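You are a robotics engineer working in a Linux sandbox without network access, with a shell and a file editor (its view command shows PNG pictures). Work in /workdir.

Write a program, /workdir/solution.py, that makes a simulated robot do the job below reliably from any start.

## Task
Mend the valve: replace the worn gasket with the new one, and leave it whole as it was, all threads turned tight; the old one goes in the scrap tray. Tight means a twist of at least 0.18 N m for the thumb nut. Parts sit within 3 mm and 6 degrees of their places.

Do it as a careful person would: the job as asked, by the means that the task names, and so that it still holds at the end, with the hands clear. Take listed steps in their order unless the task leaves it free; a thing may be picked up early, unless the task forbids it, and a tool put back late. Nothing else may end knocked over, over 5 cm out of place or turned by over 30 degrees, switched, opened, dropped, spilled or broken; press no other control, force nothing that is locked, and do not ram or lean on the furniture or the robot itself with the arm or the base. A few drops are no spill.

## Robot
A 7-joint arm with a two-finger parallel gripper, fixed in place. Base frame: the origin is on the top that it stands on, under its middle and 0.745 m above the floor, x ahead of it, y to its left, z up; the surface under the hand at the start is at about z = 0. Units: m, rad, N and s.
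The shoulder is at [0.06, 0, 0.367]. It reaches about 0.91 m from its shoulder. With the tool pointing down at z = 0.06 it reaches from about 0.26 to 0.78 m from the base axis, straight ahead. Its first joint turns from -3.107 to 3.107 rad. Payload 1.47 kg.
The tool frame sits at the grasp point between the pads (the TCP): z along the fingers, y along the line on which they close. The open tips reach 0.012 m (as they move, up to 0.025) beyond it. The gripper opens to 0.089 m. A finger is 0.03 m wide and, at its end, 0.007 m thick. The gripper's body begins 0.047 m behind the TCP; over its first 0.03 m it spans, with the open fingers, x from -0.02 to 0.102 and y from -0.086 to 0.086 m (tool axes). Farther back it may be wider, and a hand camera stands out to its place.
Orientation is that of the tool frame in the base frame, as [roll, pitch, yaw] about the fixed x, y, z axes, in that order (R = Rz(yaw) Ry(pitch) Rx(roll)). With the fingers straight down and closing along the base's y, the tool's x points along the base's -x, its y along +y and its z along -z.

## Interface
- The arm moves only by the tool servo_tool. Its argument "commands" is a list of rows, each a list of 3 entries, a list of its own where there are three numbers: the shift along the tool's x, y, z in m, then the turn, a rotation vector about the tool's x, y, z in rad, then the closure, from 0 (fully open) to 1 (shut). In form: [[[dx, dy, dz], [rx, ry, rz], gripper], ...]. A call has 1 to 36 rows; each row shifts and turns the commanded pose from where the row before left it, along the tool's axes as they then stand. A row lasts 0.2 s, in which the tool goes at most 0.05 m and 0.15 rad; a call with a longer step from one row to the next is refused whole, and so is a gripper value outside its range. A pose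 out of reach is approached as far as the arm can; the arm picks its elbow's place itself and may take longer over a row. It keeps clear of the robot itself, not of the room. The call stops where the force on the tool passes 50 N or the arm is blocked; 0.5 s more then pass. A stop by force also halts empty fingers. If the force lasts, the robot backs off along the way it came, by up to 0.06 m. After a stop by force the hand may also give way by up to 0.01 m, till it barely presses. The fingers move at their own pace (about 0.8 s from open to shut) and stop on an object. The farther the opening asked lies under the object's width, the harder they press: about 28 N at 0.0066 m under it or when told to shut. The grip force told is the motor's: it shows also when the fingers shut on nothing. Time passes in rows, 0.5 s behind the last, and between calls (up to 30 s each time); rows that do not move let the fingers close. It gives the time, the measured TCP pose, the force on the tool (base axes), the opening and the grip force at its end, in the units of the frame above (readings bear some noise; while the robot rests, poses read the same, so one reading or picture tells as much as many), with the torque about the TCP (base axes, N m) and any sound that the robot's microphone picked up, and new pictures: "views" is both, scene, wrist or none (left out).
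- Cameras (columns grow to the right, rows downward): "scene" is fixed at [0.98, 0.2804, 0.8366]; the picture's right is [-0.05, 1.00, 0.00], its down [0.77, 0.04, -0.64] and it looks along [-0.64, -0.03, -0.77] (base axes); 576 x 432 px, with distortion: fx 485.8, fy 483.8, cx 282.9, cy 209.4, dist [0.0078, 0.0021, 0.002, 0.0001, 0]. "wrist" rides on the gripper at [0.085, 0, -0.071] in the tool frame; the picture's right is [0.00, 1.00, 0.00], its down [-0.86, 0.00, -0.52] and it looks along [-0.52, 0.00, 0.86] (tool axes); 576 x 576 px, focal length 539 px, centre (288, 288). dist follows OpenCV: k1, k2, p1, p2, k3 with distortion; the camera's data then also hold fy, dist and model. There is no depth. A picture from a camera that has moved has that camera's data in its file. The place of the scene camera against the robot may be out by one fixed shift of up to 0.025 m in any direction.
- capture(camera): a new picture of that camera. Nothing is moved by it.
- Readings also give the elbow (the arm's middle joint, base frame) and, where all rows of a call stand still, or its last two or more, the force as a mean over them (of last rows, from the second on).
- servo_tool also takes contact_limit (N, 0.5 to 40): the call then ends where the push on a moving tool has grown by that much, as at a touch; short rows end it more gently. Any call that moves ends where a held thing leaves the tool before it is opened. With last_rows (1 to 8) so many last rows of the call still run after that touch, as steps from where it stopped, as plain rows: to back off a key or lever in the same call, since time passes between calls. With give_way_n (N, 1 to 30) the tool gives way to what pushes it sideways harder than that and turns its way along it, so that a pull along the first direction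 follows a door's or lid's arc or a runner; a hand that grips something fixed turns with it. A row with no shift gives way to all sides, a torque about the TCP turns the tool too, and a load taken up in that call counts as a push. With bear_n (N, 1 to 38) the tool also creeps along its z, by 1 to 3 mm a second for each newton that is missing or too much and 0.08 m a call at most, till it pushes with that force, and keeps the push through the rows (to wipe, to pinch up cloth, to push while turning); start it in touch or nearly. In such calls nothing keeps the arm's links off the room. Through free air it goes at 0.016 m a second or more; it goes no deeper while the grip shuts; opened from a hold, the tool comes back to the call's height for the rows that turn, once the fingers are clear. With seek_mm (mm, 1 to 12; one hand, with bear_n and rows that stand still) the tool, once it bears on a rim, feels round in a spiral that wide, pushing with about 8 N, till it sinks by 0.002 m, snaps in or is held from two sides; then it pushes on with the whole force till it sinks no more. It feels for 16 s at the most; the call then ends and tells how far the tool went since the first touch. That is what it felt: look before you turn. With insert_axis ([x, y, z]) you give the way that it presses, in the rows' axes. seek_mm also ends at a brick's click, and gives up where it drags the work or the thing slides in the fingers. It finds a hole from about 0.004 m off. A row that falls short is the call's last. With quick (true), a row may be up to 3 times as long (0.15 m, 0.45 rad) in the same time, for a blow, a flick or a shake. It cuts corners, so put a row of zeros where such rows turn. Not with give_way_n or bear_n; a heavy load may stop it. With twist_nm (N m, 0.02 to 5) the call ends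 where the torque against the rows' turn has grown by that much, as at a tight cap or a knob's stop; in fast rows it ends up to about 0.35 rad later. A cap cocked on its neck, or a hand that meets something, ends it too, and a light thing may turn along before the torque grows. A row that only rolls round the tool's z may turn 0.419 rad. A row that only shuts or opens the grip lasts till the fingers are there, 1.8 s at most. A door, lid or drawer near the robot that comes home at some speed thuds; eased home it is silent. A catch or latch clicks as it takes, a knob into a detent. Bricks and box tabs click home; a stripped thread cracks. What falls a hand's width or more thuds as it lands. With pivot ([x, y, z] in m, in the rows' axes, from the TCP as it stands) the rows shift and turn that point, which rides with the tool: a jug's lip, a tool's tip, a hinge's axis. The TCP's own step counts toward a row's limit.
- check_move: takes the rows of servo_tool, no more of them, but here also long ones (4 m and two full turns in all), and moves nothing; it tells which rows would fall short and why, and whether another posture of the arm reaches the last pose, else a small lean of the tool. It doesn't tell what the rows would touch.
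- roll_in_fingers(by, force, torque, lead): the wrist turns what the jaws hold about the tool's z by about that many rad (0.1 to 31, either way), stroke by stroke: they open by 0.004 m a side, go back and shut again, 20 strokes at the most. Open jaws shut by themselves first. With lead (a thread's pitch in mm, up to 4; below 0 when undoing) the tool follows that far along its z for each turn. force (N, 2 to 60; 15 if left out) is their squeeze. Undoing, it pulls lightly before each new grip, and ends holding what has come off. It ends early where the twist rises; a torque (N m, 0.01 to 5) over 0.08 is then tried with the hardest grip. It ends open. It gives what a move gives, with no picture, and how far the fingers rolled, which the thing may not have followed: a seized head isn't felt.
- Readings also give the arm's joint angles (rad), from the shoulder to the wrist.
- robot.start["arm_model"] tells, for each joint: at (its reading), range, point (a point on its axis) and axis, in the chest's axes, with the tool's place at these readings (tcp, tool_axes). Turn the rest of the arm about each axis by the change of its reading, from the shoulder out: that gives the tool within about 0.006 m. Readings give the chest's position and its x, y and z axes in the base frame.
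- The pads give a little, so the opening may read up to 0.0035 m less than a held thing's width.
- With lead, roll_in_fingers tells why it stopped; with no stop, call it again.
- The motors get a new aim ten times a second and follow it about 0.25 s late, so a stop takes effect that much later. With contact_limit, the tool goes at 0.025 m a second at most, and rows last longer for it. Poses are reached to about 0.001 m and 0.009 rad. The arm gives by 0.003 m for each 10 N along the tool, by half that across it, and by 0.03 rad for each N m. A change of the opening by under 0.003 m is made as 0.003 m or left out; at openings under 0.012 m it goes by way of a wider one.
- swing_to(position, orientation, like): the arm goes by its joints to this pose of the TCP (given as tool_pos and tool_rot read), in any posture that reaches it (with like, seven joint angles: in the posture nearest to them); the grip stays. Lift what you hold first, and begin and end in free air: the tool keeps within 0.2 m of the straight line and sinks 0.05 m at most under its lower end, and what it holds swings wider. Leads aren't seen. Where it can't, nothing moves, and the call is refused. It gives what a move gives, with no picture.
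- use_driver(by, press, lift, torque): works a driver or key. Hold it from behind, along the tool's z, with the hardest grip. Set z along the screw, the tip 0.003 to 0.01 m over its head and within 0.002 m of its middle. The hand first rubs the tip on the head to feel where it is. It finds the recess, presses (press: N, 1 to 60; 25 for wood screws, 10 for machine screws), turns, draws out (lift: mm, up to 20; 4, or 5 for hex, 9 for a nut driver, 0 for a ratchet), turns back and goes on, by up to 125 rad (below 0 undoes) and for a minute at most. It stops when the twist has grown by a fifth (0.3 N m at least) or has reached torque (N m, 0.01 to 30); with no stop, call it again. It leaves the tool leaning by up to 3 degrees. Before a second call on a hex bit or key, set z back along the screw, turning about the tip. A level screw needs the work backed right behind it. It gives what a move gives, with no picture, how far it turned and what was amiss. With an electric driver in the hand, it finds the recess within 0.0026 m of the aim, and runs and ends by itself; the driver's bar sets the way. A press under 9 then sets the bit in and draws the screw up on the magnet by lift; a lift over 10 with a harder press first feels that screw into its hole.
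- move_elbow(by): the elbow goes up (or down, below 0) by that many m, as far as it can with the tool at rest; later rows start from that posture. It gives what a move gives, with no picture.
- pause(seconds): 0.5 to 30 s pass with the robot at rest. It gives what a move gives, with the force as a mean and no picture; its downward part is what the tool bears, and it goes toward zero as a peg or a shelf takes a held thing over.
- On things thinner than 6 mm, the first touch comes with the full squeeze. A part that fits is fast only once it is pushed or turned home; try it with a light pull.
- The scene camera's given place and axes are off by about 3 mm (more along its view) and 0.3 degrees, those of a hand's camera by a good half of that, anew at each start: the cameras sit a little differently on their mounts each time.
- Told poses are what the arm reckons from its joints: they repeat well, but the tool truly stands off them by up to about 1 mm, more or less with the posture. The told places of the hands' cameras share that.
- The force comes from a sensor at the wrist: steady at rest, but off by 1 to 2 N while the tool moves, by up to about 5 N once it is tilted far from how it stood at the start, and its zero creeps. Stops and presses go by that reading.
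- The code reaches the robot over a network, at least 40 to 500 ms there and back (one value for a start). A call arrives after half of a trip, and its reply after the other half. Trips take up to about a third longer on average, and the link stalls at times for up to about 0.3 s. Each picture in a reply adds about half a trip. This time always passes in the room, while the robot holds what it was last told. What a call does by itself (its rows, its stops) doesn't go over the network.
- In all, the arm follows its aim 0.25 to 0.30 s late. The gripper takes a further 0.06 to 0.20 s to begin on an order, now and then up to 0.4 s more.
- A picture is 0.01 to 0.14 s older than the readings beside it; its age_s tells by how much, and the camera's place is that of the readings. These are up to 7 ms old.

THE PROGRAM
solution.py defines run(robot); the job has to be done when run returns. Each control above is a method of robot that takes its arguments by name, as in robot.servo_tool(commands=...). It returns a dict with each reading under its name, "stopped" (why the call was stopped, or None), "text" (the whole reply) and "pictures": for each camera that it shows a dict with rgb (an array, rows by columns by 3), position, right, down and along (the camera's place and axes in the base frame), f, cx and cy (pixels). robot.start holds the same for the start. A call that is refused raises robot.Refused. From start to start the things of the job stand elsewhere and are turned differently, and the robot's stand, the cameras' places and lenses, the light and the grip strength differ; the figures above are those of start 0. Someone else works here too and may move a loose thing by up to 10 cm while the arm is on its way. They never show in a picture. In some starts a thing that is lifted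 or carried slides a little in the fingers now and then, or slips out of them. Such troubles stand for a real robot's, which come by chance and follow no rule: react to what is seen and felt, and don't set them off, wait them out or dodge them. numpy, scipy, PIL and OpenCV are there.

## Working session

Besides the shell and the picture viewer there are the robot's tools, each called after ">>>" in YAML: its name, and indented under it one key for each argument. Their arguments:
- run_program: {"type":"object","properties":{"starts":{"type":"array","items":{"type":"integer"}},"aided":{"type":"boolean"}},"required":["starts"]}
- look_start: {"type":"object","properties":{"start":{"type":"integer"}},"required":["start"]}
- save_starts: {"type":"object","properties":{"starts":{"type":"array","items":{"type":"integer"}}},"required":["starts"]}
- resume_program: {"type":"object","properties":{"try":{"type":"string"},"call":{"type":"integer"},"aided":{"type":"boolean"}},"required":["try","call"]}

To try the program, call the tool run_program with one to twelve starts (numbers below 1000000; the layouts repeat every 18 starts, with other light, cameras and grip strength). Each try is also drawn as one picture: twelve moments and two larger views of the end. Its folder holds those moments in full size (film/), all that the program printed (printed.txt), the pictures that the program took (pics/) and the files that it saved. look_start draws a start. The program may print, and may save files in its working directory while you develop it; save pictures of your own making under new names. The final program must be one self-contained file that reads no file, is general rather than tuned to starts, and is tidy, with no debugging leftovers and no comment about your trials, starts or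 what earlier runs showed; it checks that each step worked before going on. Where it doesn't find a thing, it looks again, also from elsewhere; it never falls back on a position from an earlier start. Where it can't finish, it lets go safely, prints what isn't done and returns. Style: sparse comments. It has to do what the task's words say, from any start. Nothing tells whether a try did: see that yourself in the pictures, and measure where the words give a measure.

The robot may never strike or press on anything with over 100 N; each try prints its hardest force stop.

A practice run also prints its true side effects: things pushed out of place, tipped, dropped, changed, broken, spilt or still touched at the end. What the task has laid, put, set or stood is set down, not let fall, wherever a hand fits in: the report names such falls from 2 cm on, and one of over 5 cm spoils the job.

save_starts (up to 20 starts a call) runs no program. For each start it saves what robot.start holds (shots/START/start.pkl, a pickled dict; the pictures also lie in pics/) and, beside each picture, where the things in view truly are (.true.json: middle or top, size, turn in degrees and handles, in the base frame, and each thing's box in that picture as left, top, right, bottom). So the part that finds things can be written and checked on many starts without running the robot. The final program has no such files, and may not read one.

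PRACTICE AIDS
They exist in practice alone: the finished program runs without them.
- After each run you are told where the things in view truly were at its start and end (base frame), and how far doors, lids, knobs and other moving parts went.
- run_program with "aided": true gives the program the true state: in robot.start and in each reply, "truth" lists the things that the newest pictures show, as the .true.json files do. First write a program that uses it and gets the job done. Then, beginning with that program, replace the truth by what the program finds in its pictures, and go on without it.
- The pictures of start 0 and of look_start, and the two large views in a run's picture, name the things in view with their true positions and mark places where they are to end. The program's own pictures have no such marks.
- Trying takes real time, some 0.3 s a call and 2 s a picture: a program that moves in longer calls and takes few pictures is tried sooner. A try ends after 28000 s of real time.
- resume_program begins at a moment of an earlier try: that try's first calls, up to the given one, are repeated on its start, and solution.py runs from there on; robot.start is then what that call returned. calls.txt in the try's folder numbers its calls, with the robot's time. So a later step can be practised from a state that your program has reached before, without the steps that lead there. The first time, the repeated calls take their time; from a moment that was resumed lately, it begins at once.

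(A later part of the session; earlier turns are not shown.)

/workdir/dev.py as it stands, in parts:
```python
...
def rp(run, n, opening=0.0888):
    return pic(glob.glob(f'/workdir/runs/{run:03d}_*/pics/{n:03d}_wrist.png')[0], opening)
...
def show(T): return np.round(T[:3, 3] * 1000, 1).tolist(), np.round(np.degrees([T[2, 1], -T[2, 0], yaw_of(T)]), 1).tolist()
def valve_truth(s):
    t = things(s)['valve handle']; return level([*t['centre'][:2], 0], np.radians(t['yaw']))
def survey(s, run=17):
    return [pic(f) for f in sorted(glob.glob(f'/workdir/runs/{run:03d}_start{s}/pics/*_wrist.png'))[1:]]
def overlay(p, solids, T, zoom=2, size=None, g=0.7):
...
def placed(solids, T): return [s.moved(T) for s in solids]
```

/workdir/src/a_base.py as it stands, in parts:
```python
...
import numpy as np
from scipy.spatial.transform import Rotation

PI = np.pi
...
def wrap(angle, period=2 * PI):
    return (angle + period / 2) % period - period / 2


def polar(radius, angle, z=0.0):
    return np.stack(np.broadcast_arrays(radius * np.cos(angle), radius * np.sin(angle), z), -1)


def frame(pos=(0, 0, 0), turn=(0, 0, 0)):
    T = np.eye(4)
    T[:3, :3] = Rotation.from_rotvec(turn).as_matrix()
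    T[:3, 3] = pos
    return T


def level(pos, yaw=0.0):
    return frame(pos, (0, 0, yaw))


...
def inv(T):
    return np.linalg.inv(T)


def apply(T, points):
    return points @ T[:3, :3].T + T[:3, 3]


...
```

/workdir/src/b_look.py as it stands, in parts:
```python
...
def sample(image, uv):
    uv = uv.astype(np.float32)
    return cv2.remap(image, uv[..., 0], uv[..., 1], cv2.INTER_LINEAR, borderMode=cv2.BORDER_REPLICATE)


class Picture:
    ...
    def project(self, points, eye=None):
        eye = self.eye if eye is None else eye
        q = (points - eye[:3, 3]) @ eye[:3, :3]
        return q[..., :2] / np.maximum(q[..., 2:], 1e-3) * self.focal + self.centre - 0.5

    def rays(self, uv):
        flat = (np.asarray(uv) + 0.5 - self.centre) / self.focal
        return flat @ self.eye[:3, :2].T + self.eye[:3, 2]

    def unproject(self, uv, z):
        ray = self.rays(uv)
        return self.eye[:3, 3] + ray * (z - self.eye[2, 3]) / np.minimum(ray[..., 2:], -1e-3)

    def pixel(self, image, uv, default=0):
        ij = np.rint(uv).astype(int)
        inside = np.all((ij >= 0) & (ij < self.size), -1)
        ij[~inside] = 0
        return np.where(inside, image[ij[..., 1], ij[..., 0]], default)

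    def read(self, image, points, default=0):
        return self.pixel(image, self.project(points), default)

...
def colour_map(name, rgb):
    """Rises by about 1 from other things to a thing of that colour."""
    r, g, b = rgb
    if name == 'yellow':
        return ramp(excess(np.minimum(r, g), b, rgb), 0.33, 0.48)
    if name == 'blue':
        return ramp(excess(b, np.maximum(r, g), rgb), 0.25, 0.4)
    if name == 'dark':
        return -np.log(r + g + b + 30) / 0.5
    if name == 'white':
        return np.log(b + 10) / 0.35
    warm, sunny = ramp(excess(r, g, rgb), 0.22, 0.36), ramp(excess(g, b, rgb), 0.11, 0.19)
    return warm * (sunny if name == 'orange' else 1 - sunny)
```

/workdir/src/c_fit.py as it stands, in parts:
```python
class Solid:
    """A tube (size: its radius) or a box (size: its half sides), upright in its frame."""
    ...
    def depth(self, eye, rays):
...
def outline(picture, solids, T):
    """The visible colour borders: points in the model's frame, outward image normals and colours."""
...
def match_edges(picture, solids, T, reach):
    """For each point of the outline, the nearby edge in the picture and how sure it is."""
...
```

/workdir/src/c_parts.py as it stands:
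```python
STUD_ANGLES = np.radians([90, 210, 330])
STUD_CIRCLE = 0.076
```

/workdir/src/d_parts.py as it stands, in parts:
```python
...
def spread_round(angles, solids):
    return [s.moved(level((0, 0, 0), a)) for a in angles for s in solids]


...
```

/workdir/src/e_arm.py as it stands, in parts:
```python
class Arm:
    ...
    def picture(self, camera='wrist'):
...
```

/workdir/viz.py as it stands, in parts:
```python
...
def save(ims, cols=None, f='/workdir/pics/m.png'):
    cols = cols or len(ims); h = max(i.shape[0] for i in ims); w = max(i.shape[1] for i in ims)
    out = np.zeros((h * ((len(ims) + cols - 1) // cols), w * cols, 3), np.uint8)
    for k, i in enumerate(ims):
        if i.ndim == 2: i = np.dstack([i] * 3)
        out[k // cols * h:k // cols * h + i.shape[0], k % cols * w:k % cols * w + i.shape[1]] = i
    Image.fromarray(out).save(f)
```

View /workdir/pics/m.png

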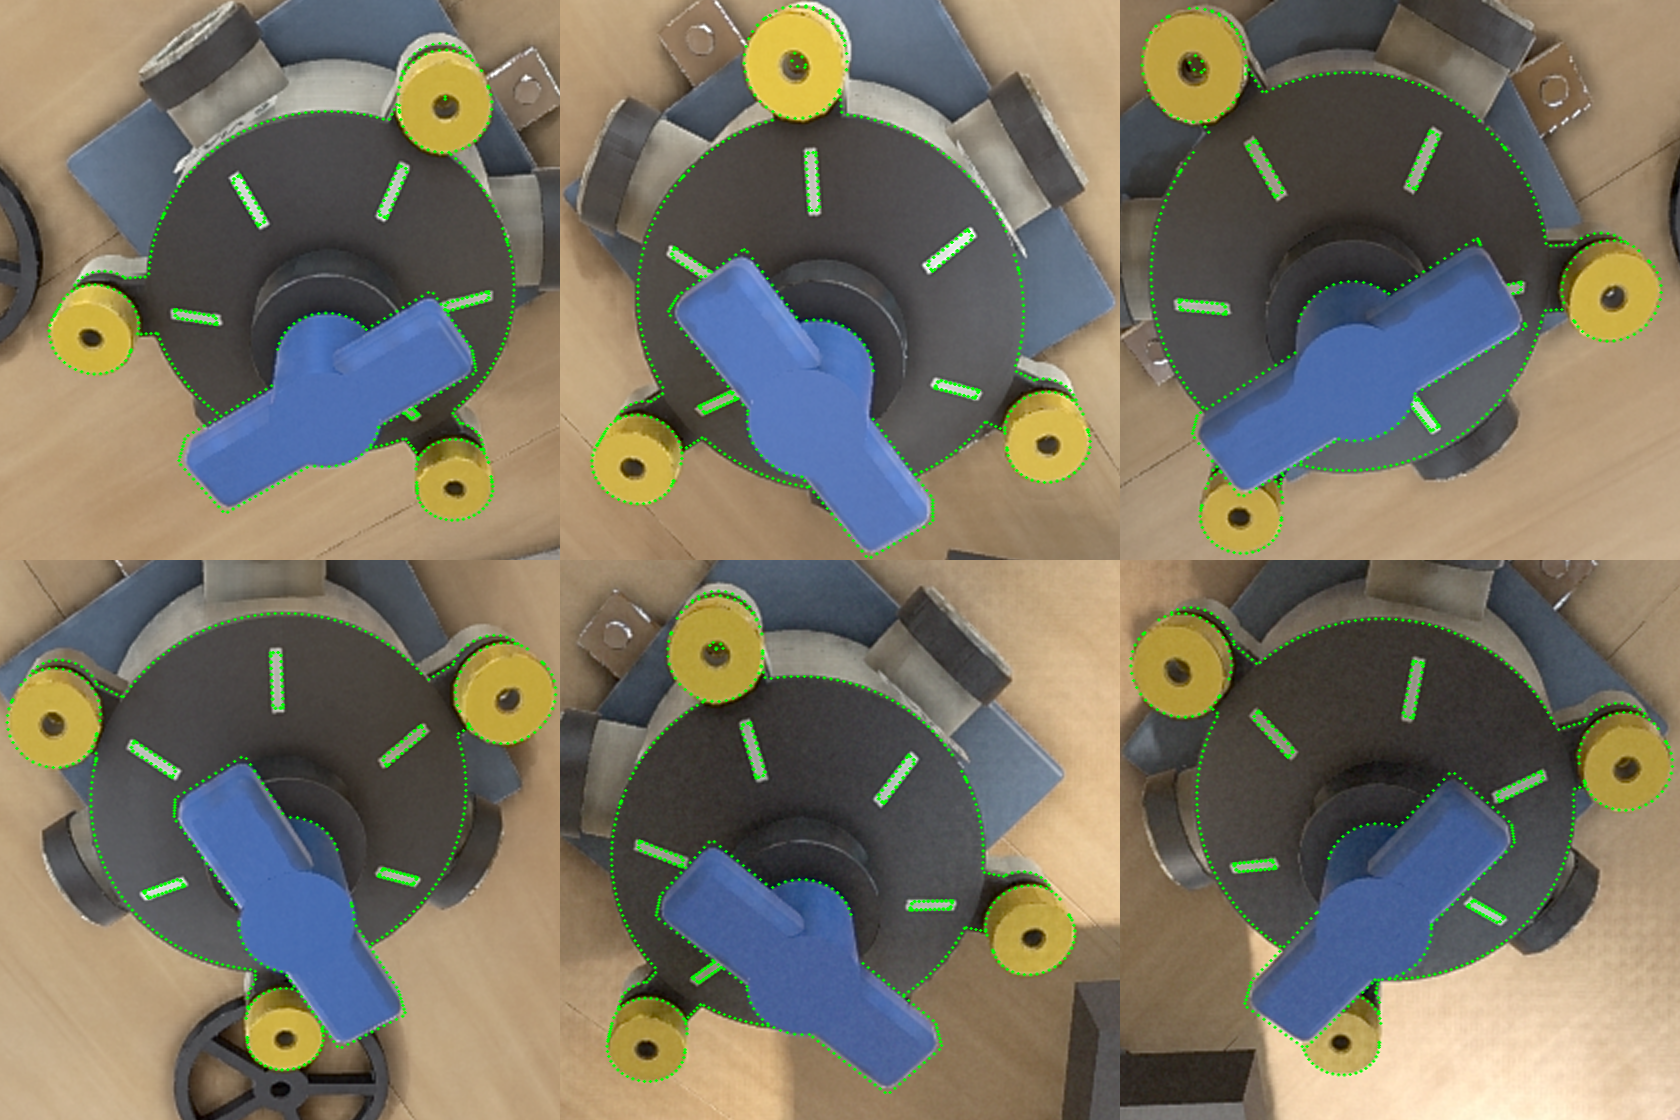

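```bash
cd /workdir && cat > /tmp/dims.py <<'EOF'
exec(open('/workdir/dev.py').read())
np.set_printoptions(linewidth=200, precision=2, suppress=True)
def models(d):
    m = lambda k: d[k]/1000
    NUT = [Solid('yellow', 0, m('nz'), m('nr')), Solid('yellow', m('nz'), m('nt'), m('nR'))]
    HANDLE = [Solid('blue', m('h0'), m('h1'), m('hr')), Solid('blue', m('b0'), m('b1'), (m('bx'), m('by2'))), Solid('blue', m('b0'), m('b1'), (m('bx2'), m('by'))), Solid('blue', m('b0')-m('be'), m('b1')+m('be2'), (m('bx2'), m('by2')))]
    LID = [Solid('dark', 0, m('lz'), m('lr')), Solid('dark', 0.006, 0.04, 0.023),
       *spread_round(STUD_ANGLES, [Solid('dark', 0, m('ez'), m('er'), at=frame((STUD_CIRCLE, 0, 0))),
                                   Solid('dark', 0, m('ez'), (0.006, m('ew')), at=frame((0.064, 0, 0)))]),
       *spread_round(np.radians(range(30, 360, 60)),
                     [Solid('white', 0, 0.0002, (m('ml'), m('mw')), at=frame((m('mr'), 0, m('mz')), (0, d['ms']/30, 0)))])]
    return NUT, HANDLE, LID
def whole(d, nuts=True, handle=True):
    N, H, L = models(d)
    return placed(L, frame((0,0,.08))) + (placed(H, frame((0,0,.128))) if handle else [Solid('', .1, .148, .009)]) + ([s.moved(frame(p)) for p in polar(.076, STUD_ANGLES, .086) for s in N] if nuts else [])
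d = dict(nz=7, nr=8, nt=19, nR=13, h0=0, h1=35, hr=15, b0=23, b1=33, bx=41.5, by=10.5, bx2=39.5, by2=8.5, be=1.5, be2=1.5, lz=6, lr=60, ez=6, er=12, ew=9, ml=8, mw=1.5, mr=44, mz=14, ms=13.5)
V15 = level((0.5,0.085,0))
data = [(p, valve_truth(s), {}) for s in (1, 8) for p in survey(s)]
data += [(rp(5,7,0.05), V15, {}), (rp(5,9,0.03), V15, {}), (rp(5,5,0.089), V15, {})] + [(rp(4,n), V15, {}) for n in (2,5,7,11)]
data += [(rp(8,n,0.05), V15, dict(nuts=False, handle=False)) for n in (202,204,206,211)] + [(rp(5,31,0.05), V15, dict(handle=False))]
def cost(d, poses, colour):
    tot = 0
    for (p, _, kw), T in zip(data, poses):
        m = whole(d, **kw)
        pts, n, found, sure = match_edges(p, m, T, 3)
        col = outline(p, m, T)[2]
        k = np.isin(col, colour)
        if k.sum() < 5: continue
        miss = np.sum((p.project(apply(T, pts)) - found) * n, 1)
        tot += np.sum((sure * (1 - 1 / (1 + miss ** 2)))[k]) / (np.sum(sure[k]) + 1)
    return tot
for it, step in enumerate((0.6, 0.6, 0.3, 0.3, 0.15)):
    fs = [fit([p], whole(d, **kw), V, [.003,.003,.003,.004,.004,.05]) for p, V, kw in data]
    poses = [f.pose for f in fs]
    print(np.array([f.quality for f in fs]))
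    for k in d:
        if k in ('nt', 'h1', 'nr'): continue
        col = ['yellow'] if k[0] == 'n' else ['blue'] if k[0] in 'hb' else ['white'] if k[0] == 'm' else ['dark']
        best = cost(d, poses, col)
        for sg in (1, -1):
            moved = False
            for _ in range(4):
                e = dict(d); e[k] = round(e[k] + sg * step, 2)
                c = cost(e, poses, col)
                if c < best: best, d, moved = c, e, True
                else: break
            if moved: break
    print(d, flush=True)
save([overlay(data[i][0], whole(d, **data[i][2]), poses[i], 1) for i in (8, 11, 12, 13, 14, 17)], 3)
EOF
time python /tmp/dims.py
```

```text
[0.83 0.83 0.75 0.74 0.82 0.75 0.75 0.77 0.57 0.57 0.66 0.68 0.76 0.67 0.   0.78 0.74 0.67 0.53 0.72]
{'nz': 7, 'nr': 8, 'nt': 19, 'nR': 13, 'h0': 0.6, 'h1': 35, 'hr': 15, 'b0': 23.6, 'b1': 33, 'bx': 41.5, 'by': 10.5, 'bx2': 39.5, 'by2': 9.1, 'be': 3.9, 'be2': 1.5, 'lz': 7.8, 'lr': 60, 'ez': 7.8, 'er': 12, 'ew': 10.2, 'ml': 9.2, 'mw': 1.5, 'mr': 44, 'mz': 14, 'ms': 11.1}
[0.9  0.9  0.84 0.83 0.9  0.8  0.8  0.84 0.72 0.72 0.79 0.83 0.87 0.81 0.   0.83 0.84 0.73 0.61 0.86]
{'nz': 7, 'nr': 8, 'nt': 19, 'nR': 13, 'h0': 0.6, 'h1': 35, 'hr': 15, 'b0': 23.6, 'b1': 33, 'bx': 41.5, 'by': 10.5, 'bx2': 39.5, 'by2': 9.1, 'be': 3.3, 'be2': 1.5, 'lz': 7.8, 'lr': 60, 'ez': 6.0, 'er': 12, 'ew': 10.2, 'ml': 9.2, 'mw': 1.5, 'mr': 44, 'mz': 14, 'ms': 11.1}
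[0.9  0.9  0.85 0.83 0.9  0.81 0.79 0.84 0.72 0.73 0.82 0.83 0.88 0.82 0.   0.86 0.86 0.73 0.67 0.87]
{'nz': 6.7, 'nr': 8, 'nt': 19, 'nR': 13, 'h0': 0.6, 'h1': 35, 'hr': 15, 'b0': 23.6, 'b1': 33, 'bx': 41.5, 'by': 10.5, 'bx2': 39.5, 'by2': 9.1, 'be': 3.3, 'be2': 1.5, 'lz': 8.1, 'lr': 60.3, 'ez': 6.0, 'er': 12, 'ew': 10.2, 'ml': 9.2, 'mw': 1.8, 'mr': 44, 'mz': 14, 'ms': 11.4}
[0.9  0.9  0.85 0.84 0.91 0.82 0.81 0.85 0.76 0.74 0.83 0.84 0.88 0.82 0.   0.85 0.87 0.71 0.65 0.88]
{'nz': 7.0, 'nr': 8, 'nt': 19, 'nR': 13, 'h0': 0.6, 'h1': 35, 'hr': 15, 'b0': 23.6, 'b1': 33, 'bx': 41.5, 'by': 10.5, 'bx2': 39.8, 'by2': 9.1, 'be': 3.0, 'be2': 1.5, 'lz': 7.8, 'lr': 60.3, 'ez': 6.6, 'er': 12, 'ew': 10.5, 'ml': 9.2, 'mw': 1.8, 'mr': 44, 'mz': 14, 'ms': 11.4}
[0.91 0.9  0.85 0.83 0.91 0.82 0.81 0.85 0.76 0.74 0.83 0.84 0.88 0.82 0.   0.86 0.87 0.74 0.68 0.88]
{'nz': 7.0, 'nr': 8, 'nt': 19, 'nR': 13, 'h0': 0.75, 'h1': 35, 'hr': 15.15, 'b0': 23.6, 'b1': 33, 'bx': 41.5, 'by': 10.5, 'bx2': 39.8, 'by2': 9.1, 'be': 3.0, 'be2': 1.5, 'lz': 7.8, 'lr': 60.3, 'ez': 6.75, 'er': 12, 'ew': 10.5, 'ml': 9.2, 'mw': 1.65, 'mr': 44, 'mz': 14, 'ms': 11.25}
real	3m57.197s
user	3m57.022s
sys	0m0.311s
```

View /workdir/pics/m.png

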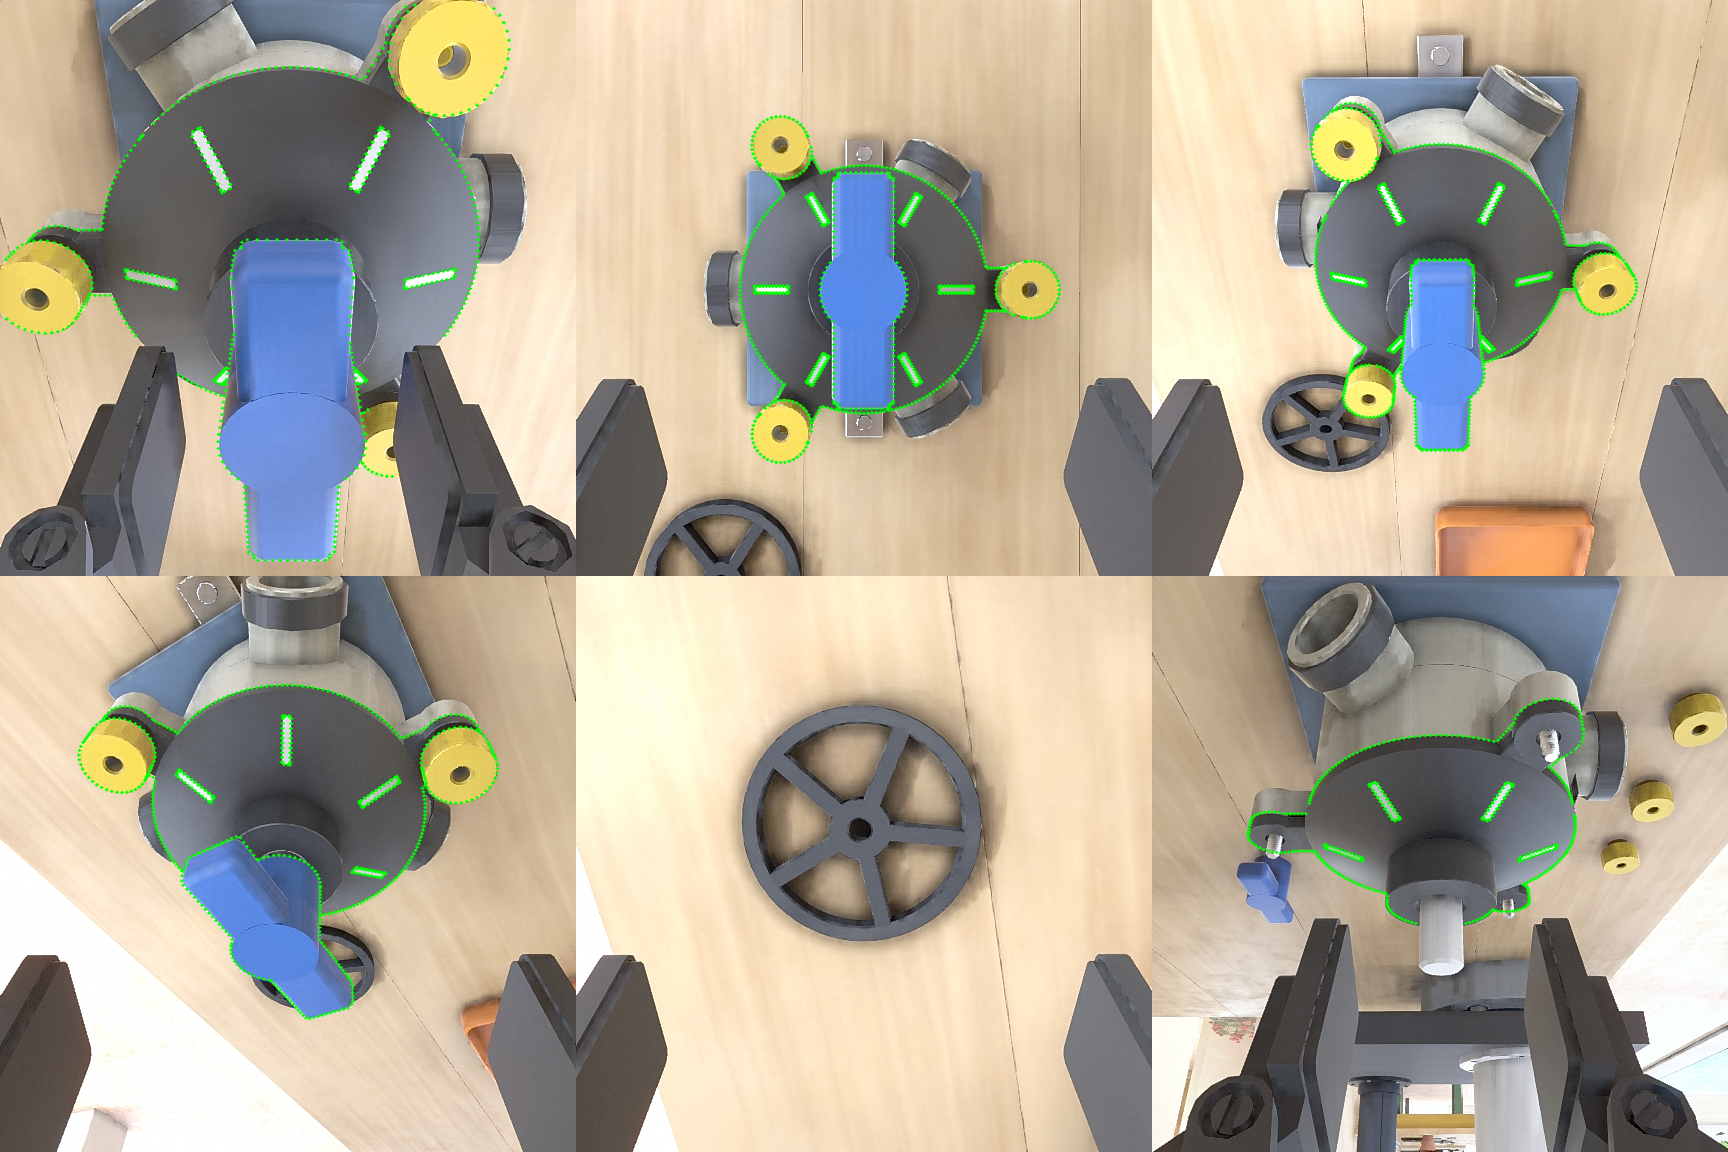

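```bash
cd /workdir && cat > /tmp/dims2.py <<'EOF'
exec(open('/workdir/dev.py').read())
np.set_printoptions(linewidth=200, precision=2, suppress=True)
def whole(d, body):
    m = lambda k: d[k]/1000
    R = [Solid('white', m('z0'), m('z1'), m('r')), Solid('', 0.007, m('w0'), m('sr')), Solid('red', m('w0'), m('w1'), m('wr')), Solid('', 0.037, 0.085, 0.009)]
    return R + ([Solid('', -0.06, 0.017, 0.06, 0.052)] if body else [])
d = dict(z0=0, z1=5, r=50, w0=31, w1=37, wr=16, sr=13)
V = level((0.5007,0.0848,0.0633))
data = [(rp(8,222), V, 1), (rp(8,224), V, 1), (rp(8,229,0.018), V, 1)]
p = rp(8,232,0.018); data.append((p, p.hand @ inv(data[2][0].hand) @ V, 0))
p = rp(8,238,0.05); data.append((p, level(p.unproject(np.array([288,180.]),0.005)*[1,1,0]), 0))
def cost(d, poses):
    tot = 0
    for (p, _, kw), T in zip(data, poses):
        m = whole(d, kw)
        pts, n, found, sure = match_edges(p, m, T, 5)
        miss = np.sum((p.project(apply(T, pts)) - found) * n, 1)
        tot += np.sum((sure * (1 - 1 / (1 + (miss/2) ** 2)))) / (np.sum(sure) + 1)
    return tot
for it, step in enumerate((1,1,0.5,0.5,0.25)):
    fs = [fit([p], whole(d, kw), V, [.0001,.0001,.0001,0,0,0] if kw else [.003,.003,.0005,0,0,0], reach=12) for p, V, kw in data]
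    poses = [f.pose for f in fs]
    print(np.array([f.quality for f in fs]), [show(T)[0] for T in poses])
    for k in d:
        best = cost(d, poses)
        for sg in (1, -1):
            moved = False
            for _ in range(4):
                e = dict(d); e[k] = round(e[k] + sg * step, 2)
                c = cost(e, poses)
                if c < best: best, d, moved = c, e, True
                else: break
            if moved: break
    print(d, flush=True)
save([overlay(data[i][0], whole(d, data[i][2]), poses[i], 2, 600, 1.6) for i in range(5)], 3)
EOF
time python /tmp/dims2.py
```

```text
[0.47 0.39 0.38 0.49 0.66] [[500.6, 84.8, 63.3], [500.7, 84.7, 63.3], [500.7, 84.8, 63.3], [500.9, 84.7, 135.5], [449.6, 269.4, 0.9]]
{'z0': 1, 'z1': 7, 'r': 50, 'w0': 31, 'w1': 38, 'wr': 16, 'sr': 13}
[0.46 0.42 0.42 0.67 0.84] [[500.6, 84.8, 63.3], [500.7, 84.7, 63.3], [500.6, 84.8, 63.3], [500.9, 84.7, 134.5], [449.7, 269.5, 0.6]]
{'z0': 1, 'z1': 8, 'r': 50, 'w0': 30, 'w1': 38, 'wr': 16, 'sr': 13}
[0.58 0.39 0.54 0.73 0.86] [[500.6, 84.8, 63.3], [500.7, 84.7, 63.3], [500.6, 84.7, 63.3], [500.7, 84.7, 133.7], [449.7, 269.5, -0.1]]
{'z0': 1, 'z1': 8, 'r': 50, 'w0': 30.5, 'w1': 38, 'wr': 16, 'sr': 13}
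[0.58 0.44 0.56 0.72 0.84] [[500.6, 84.8, 63.3], [500.7, 84.7, 63.3], [500.6, 84.7, 63.3], [500.7, 84.7, 133.6], [449.7, 269.5, -0.1]]
{'z0': 1, 'z1': 8, 'r': 50, 'w0': 30.5, 'w1': 38, 'wr': 16, 'sr': 13}
[0.58 0.44 0.56 0.72 0.84] [[500.6, 84.8, 63.3], [500.7, 84.7, 63.3], [500.6, 84.7, 63.3], [500.7, 84.7, 133.6], [449.7, 269.5, -0.1]]
{'z0': 1, 'z1': 8.25, 'r': 50, 'w0': 30.5, 'w1': 38, 'wr': 16, 'sr': 13}
real	0m2.458s
user	0m2.502s
sys	0m0.120s
```

View /workdir/pics/m.png

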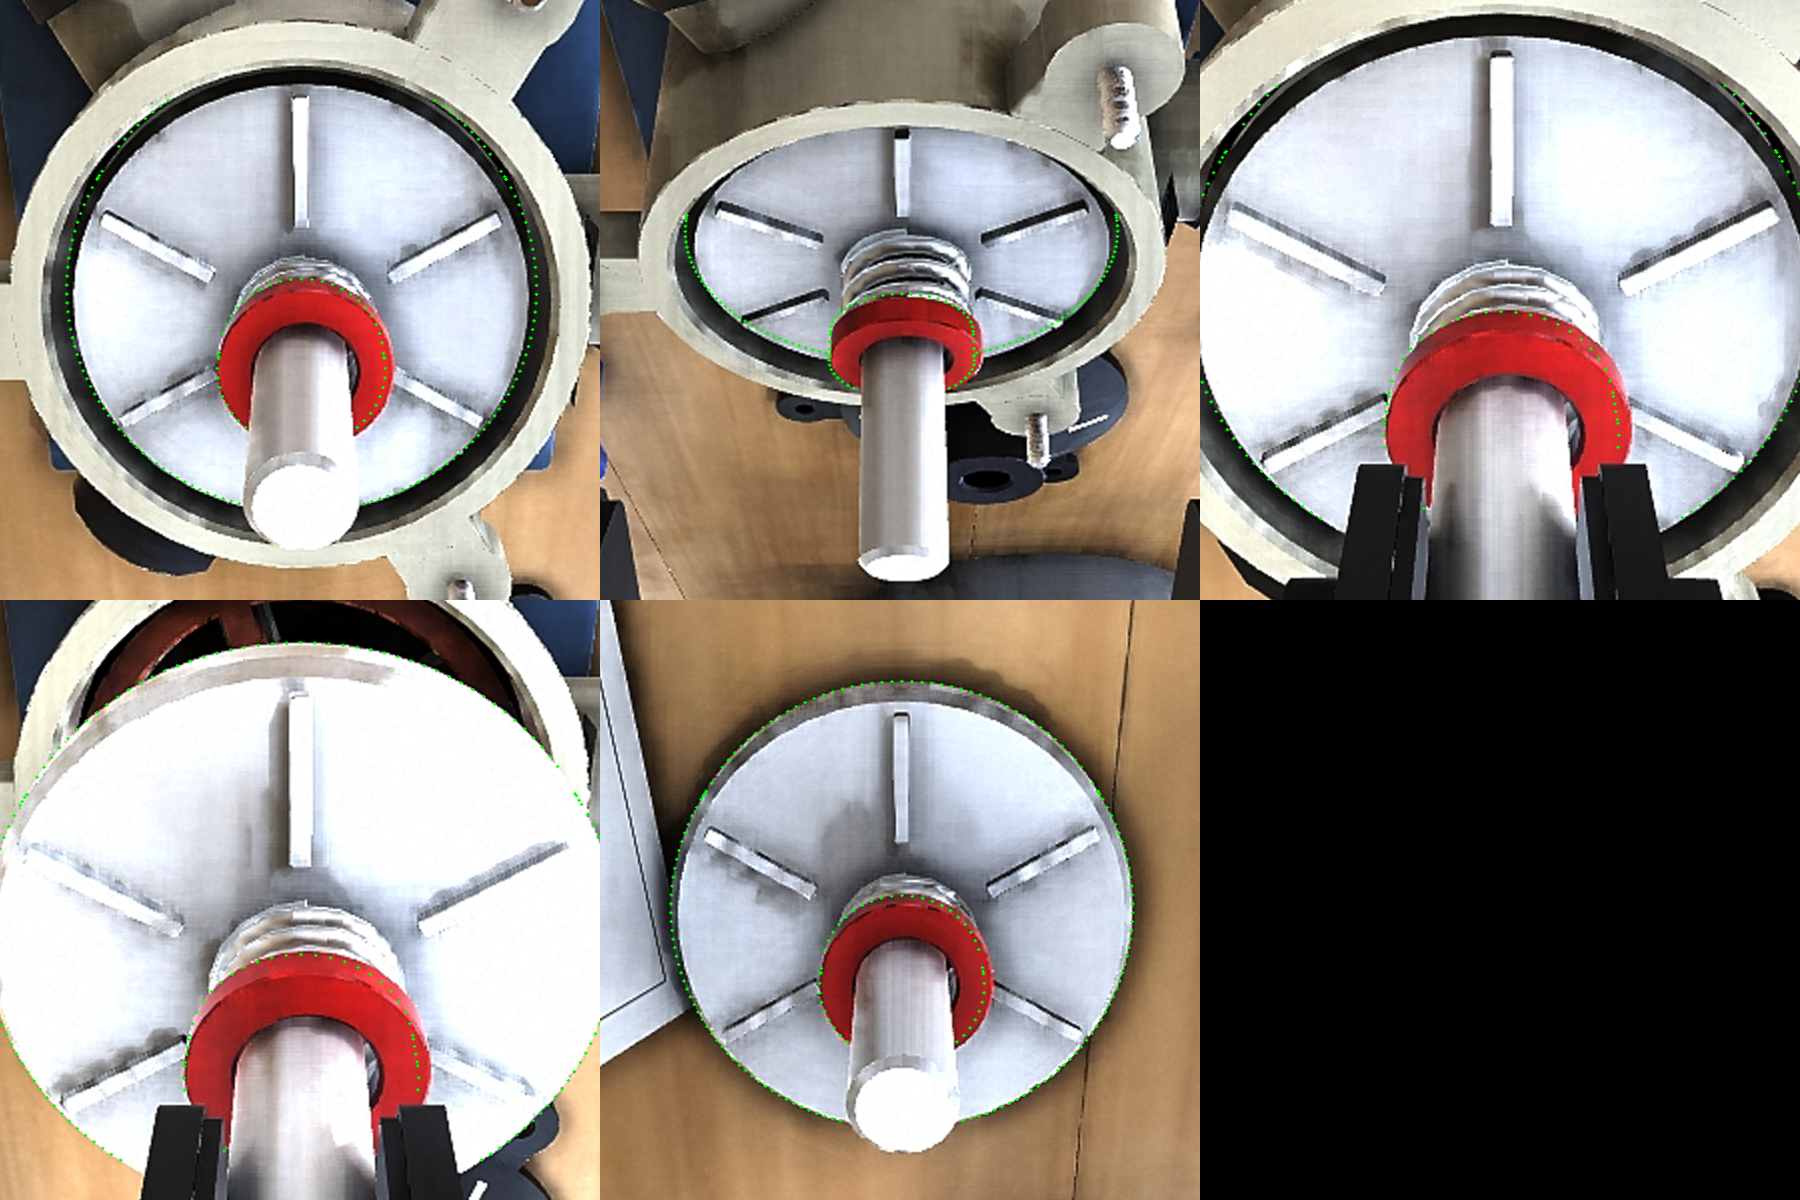

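```bash
cd /workdir && sed -i "s/if name == 'white':/if name in ('white', 'grey'):/" src/b_look.py && python - <<'EOF'
s = open('/tmp/dims2.py').read()
s = s.replace("R = [Solid('white', m('z0'), m('z1'), m('r')), Solid('', 0.007, m('w0'), m('sr')), Solid('red', m('w0'), m('w1'), m('wr')), Solid('', 0.037, 0.085, 0.009)]",
 "R = [Solid('grey', m('z0'), m('z1')-0.0001, m('r')), Solid('white', m('z1')-0.0001, m('z1'), m('rt')), Solid('', 0.007, 0.039, 0.0185), Solid('', 0.037, 0.085, 0.0095)]")
s = s.replace("d = dict(z0=0, z1=5, r=50, w0=31, w1=37, wr=16, sr=13)", "d = dict(z0=0, z1=10, r=50, rt=49.5)")
open('/tmp/dims2.py','w').write(s)
EOF
python /tmp/dims2.py
```

```text
[0.48 0.68 0.31 0.51 0.74] [[500.7, 84.8, 63.3], [500.7, 84.8, 63.3], [500.7, 84.8, 63.2], [503.2, 84.7, 134.0], [450.7, 269.5, 0.1]]
{'z0': 0, 'z1': 10, 'r': 47, 'rt': 49.5}
[0.51 0.69 0.37 0.59 0.94] [[500.7, 84.8, 63.3], [500.7, 84.8, 63.4], [500.8, 84.8, 63.2], [503.2, 84.8, 134.1], [451.1, 269.5, 0.6]]
{'z0': 0, 'z1': 10, 'r': 47, 'rt': 49.5}
[0.51 0.69 0.37 0.59 0.94] [[500.7, 84.8, 63.3], [500.7, 84.8, 63.4], [500.8, 84.8, 63.2], [503.2, 84.8, 134.1], [451.1, 269.5, 0.6]]
{'z0': 0, 'z1': 10, 'r': 47.5, 'rt': 49.5}
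[0.51 0.69 0.33 0.62 0.94] [[500.7, 84.8, 63.3], [500.7, 84.8, 63.4], [500.8, 84.8, 63.2], [503.2, 84.8, 134.1], [451.1, 269.5, 0.6]]
{'z0': 0, 'z1': 10, 'r': 47.5, 'rt': 49.5}
[0.51 0.69 0.33 0.62 0.94] [[500.7, 84.8, 63.3], [500.7, 84.8, 63.4], [500.8, 84.8, 63.2], [503.2, 84.8, 134.1], [451.1, 269.5, 0.6]]
{'z0': 0, 'z1': 9.75, 'r': 47.5, 'rt': 49.5}
```

View /workdir/pics/m.png

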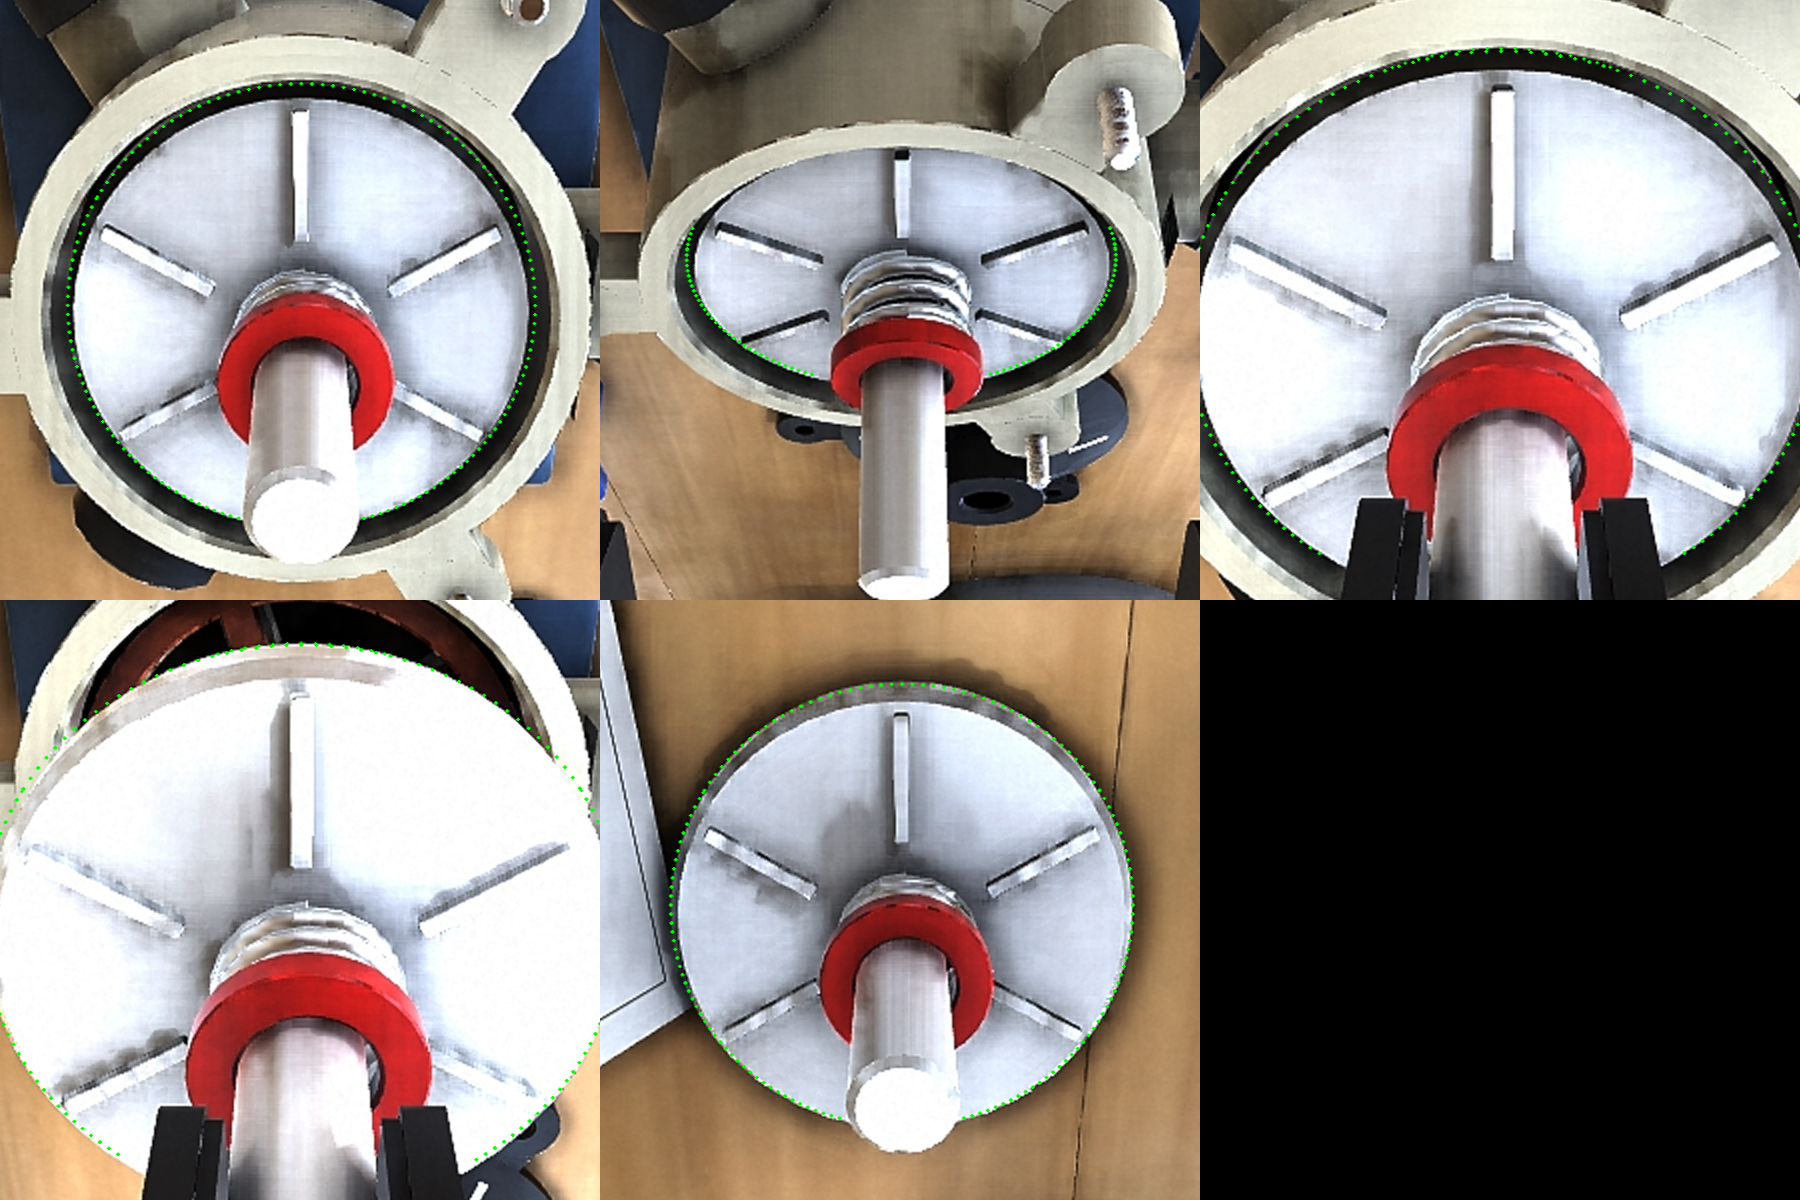

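```bash
cd /workdir && cat > /tmp/a.py <<'EOF'
exec(open('/workdir/dev.py').read())
np.set_printoptions(linewidth=200, precision=2, suppress=True)
V = level((0.5007,0.0848,0.0633))
ps = [rp(8,222), rp(8,224), rp(8,229,0.018)]
for r in (47, 47.5, 48, 48.5, 49):
    row=[]
    for z in (8, 9, 10, 11, 12, 13, 14):
        m = [Solid('white', z/1000-0.0001, z/1000, r/1000), Solid('', 0.007, 0.039, 0.0185), Solid('', 0.037, 0.085, 0.0095), Solid('', -0.06, 0.017, 0.06, 0.0525)]
        q=[]
        for p in ps:
            pts, n, found, sure = match_edges(p, m, V, 4)
            miss = np.sum((p.project(apply(V, pts)) - found) * n, 1)
            q.append(np.mean(sure/(1+miss**2)))
        row.append(np.mean(q))
    print(r, np.array(row))
EOF
python /tmp/a.py
```

```text
47 [0.25 0.3  0.29 0.26 0.29 0.38 0.35]
47.5 [0.23 0.27 0.36 0.52 0.72 0.6  0.45]
48 [0.21 0.25 0.33 0.51 0.6  0.44 0.33]
48.5 [0.2  0.24 0.32 0.43 0.29 0.2  0.17]
49 [0.2  0.26 0.34 0.31 0.14 0.11 0.11]
```

```bash
cd /workdir && python - <<'EOF'
s = open('src/d_parts.py').read()
i = s.index('NUT = [')
s = s[:i] + '''NUT = [Solid('yellow', 0, 0.007, 0.008), Solid('yellow', 0.007, 0.019, 0.013)]
HANDLE = [Solid('blue', 0.0005, 0.035, 0.015), Solid('blue', 0.0206, 0.0345, (0.0398, 0.0091)),
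          Solid('blue', 0.0236, 0.033, (0.0415, 0.0091)), Solid('blue', 0.0236, 0.033, (0.0398, 0.0105))]
LID = [Solid('dark', 0, 0.0078, 0.0602), Solid('dark', 0.0078, 0.04, 0.023),
       *spread_round(STUD_ANGLES, [Solid('dark', 0, 0.0065, 0.012, at=frame((STUD_CIRCLE, 0, 0))),
                                   Solid('dark', 0, 0.0065, (0.006, 0.0103), at=frame((0.064, 0, 0)))]),
       *spread_round(np.radians(range(30, 360, 60)),
                     [Solid('white', 0, 0.0002, (0.0092, 0.0016), at=frame((0.044, 0, 0.014), (0, 0.375, 0)))])]
ROTOR = [Solid('grey', 0.0005, 0.0085, 0.05), Solid('white', 0.0115, 0.0117, 0.0477),
         Solid('', 0.012, 0.039, 0.0185), Solid('', 0.039, 0.085, 0.0095)]
BODY = [Solid('', 0, 0.08, 0.06, 0.0525)]
TRAY = [Solid('orange', 0, 0.022, (0.075, 0.07))]


def rib_turn(picture, T):
    """By how much the rotor's six ribs stand turned from where T has them."""
    angles = np.radians(np.arange(0, 360, 0.5))
    points = apply(T, polar(np.linspace(0.026, 0.044, 12)[:, None], angles, 0.013))
    uv = picture.project(points)
    grey = sample(picture.smooth, uv).sum(-1)
    busy = np.abs(np.roll(grey, 1, 1) - np.roll(grey, -1, 1))
    hidden = np.min([s.moved(T).depth(picture.eye[:3, 3], picture.rays(uv).reshape(-1, 3)) for s in ROTOR[2:]], 0)
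    seen = picture.pixel(picture.clear, uv, False) & np.isinf(hidden).reshape(grey.shape)
    seen = ndimage.minimum_filter1d(seen, 9, mode='wrap')
    folded = [a.reshape(-1, 120).sum(0) for a in (np.sqrt(busy) * seen, seen)]
    profile = ndimage.gaussian_filter1d(folded[0] / np.maximum(folded[1], 1), 6, mode='wrap')
    return wrap(angles[profile.argmax()], PI / 3)
'''
open('src/d_parts.py','w').write(s)
EOF
sed -i 's/^from scipy.spatial/from scipy import ndimage\nfrom scipy.spatial/' src/a_base.py
cat > /tmp/a.py <<'EOF'
exec(open('/workdir/dev.py').read())
np.set_printoptions(linewidth=200, precision=2, suppress=True)
V = level((0.5007,0.0848,0.0633))
body = placed(BODY, frame((0,0,-0.063)))
data = [(rp(8,222), V, body), (rp(8,224), V, body), (rp(8,229,0.018), V, body)]
p = rp(8,232,0.018); H = inv(data[2][0].hand) @ V; data.append((p, p.hand @ H, []))
p = rp(8,238,0.05); data.append((p, level(p.unproject(np.array([288,180.]),0.005)*[1,1,0]), []))
for n in (348,350,353,362,364):
    p = rp(13,n,0.018); data.append((p, p.hand @ H, []))
ims=[]
for p,T,b in data:
    f = fit([p], ROTOR+b, T, [.002,.002,.003,.02,.02,0], reach=14)
    print(round(f.quality,2), show(f.pose), show(inv(p.hand) @ f.pose)[0], np.degrees(rib_turn(p, f.pose)))
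    ims.append(overlay(p, ROTOR+b, f.pose, 1, None, 1.2))
save([cv2.resize(i,None,fx=.7,fy=.7, interpolation=cv2.INTER_AREA) for i in ims],5)
EOF
python /tmp/a.py; grep -i rotor runs/013_start15/printed.txt | head -20
```

```text
0.82 ([500.4, 84.9, 64.1], [0.1, 0.1, 0.0]) [-0.6, -0.0, 154.9] 0.5000000000000007
0.87 ([501.0, 84.7, 63.7], [0.2, -0.0, 0.0]) [-20.2, -0.3, 165.6] 0.5000000000000007
0.86 ([500.5, 84.6, 63.2], [0.0, 0.0, 0.0]) [0.1, 0.3, 87.2] 2.0000000000000027
0.52 ([500.6, 84.8, 133.3], [-0.0, -0.3, -0.0]) [-0.3, 0.2, 87.6] 2.999999999999998
0.83 ([449.8, 269.6, 0.2], [0.1, 0.6, 0.0]) [0.5, 0.3, 160.4] 1.5000000000000022
0.67 ([502.4, 84.9, 88.0], [0.3, 3.5, 0.1]) [1.6, 0.4, 88.0] 1.5000000000000022
0.82 ([500.0, 84.5, 64.0], [0.0, 0.2, -0.3]) [-0.7, 0.2, 90.7] 2.999999999999998
0.09 ([501.1, 82.9, 124.3], [0.5, -1.3, 0.2]) [1.4, 1.6, 95.9] -25.999999999999993
0.07 ([299.0, 50.0, -38.8], [0.0, -0.7, 0.1]) [-1.4, 0.5, 89.3] 0.0
0.06 ([297.4, 50.1, 131.9], [0.4, -0.5, 0.1]) [-1.5, -0.3, 87.9] -6.000000000000002
    valve rotor [0.499, 0.085, 0.127] [0.1, 0.1, 0.085] 1.0 2 [0.084, 0.171]
rotor 474.3 [0.4998, 0.085, 0.1543] [3.14, 0.0, -0.007] F [0.0, 0.7, -1.3] T [-0.05, -0.02, 0.0] w 0.018 27.6 q7 0.084 stopped in row 1: the force on the tool changed by as much as was aske
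    valve rotor [0.499, 0.085, 0.106] [0.1, 0.1, 0.085] 1.0 0 [0.063, 0.149]
    valve rotor [0.5, 0.085, 0.106] [0.1, 0.1, 0.085] 1.0 0 [0.063, 0.148]
    valve rotor [0.5, 0.085, 0.106] [0.1, 0.1, 0.085] 1.0 0 [0.063, 0.148]
```

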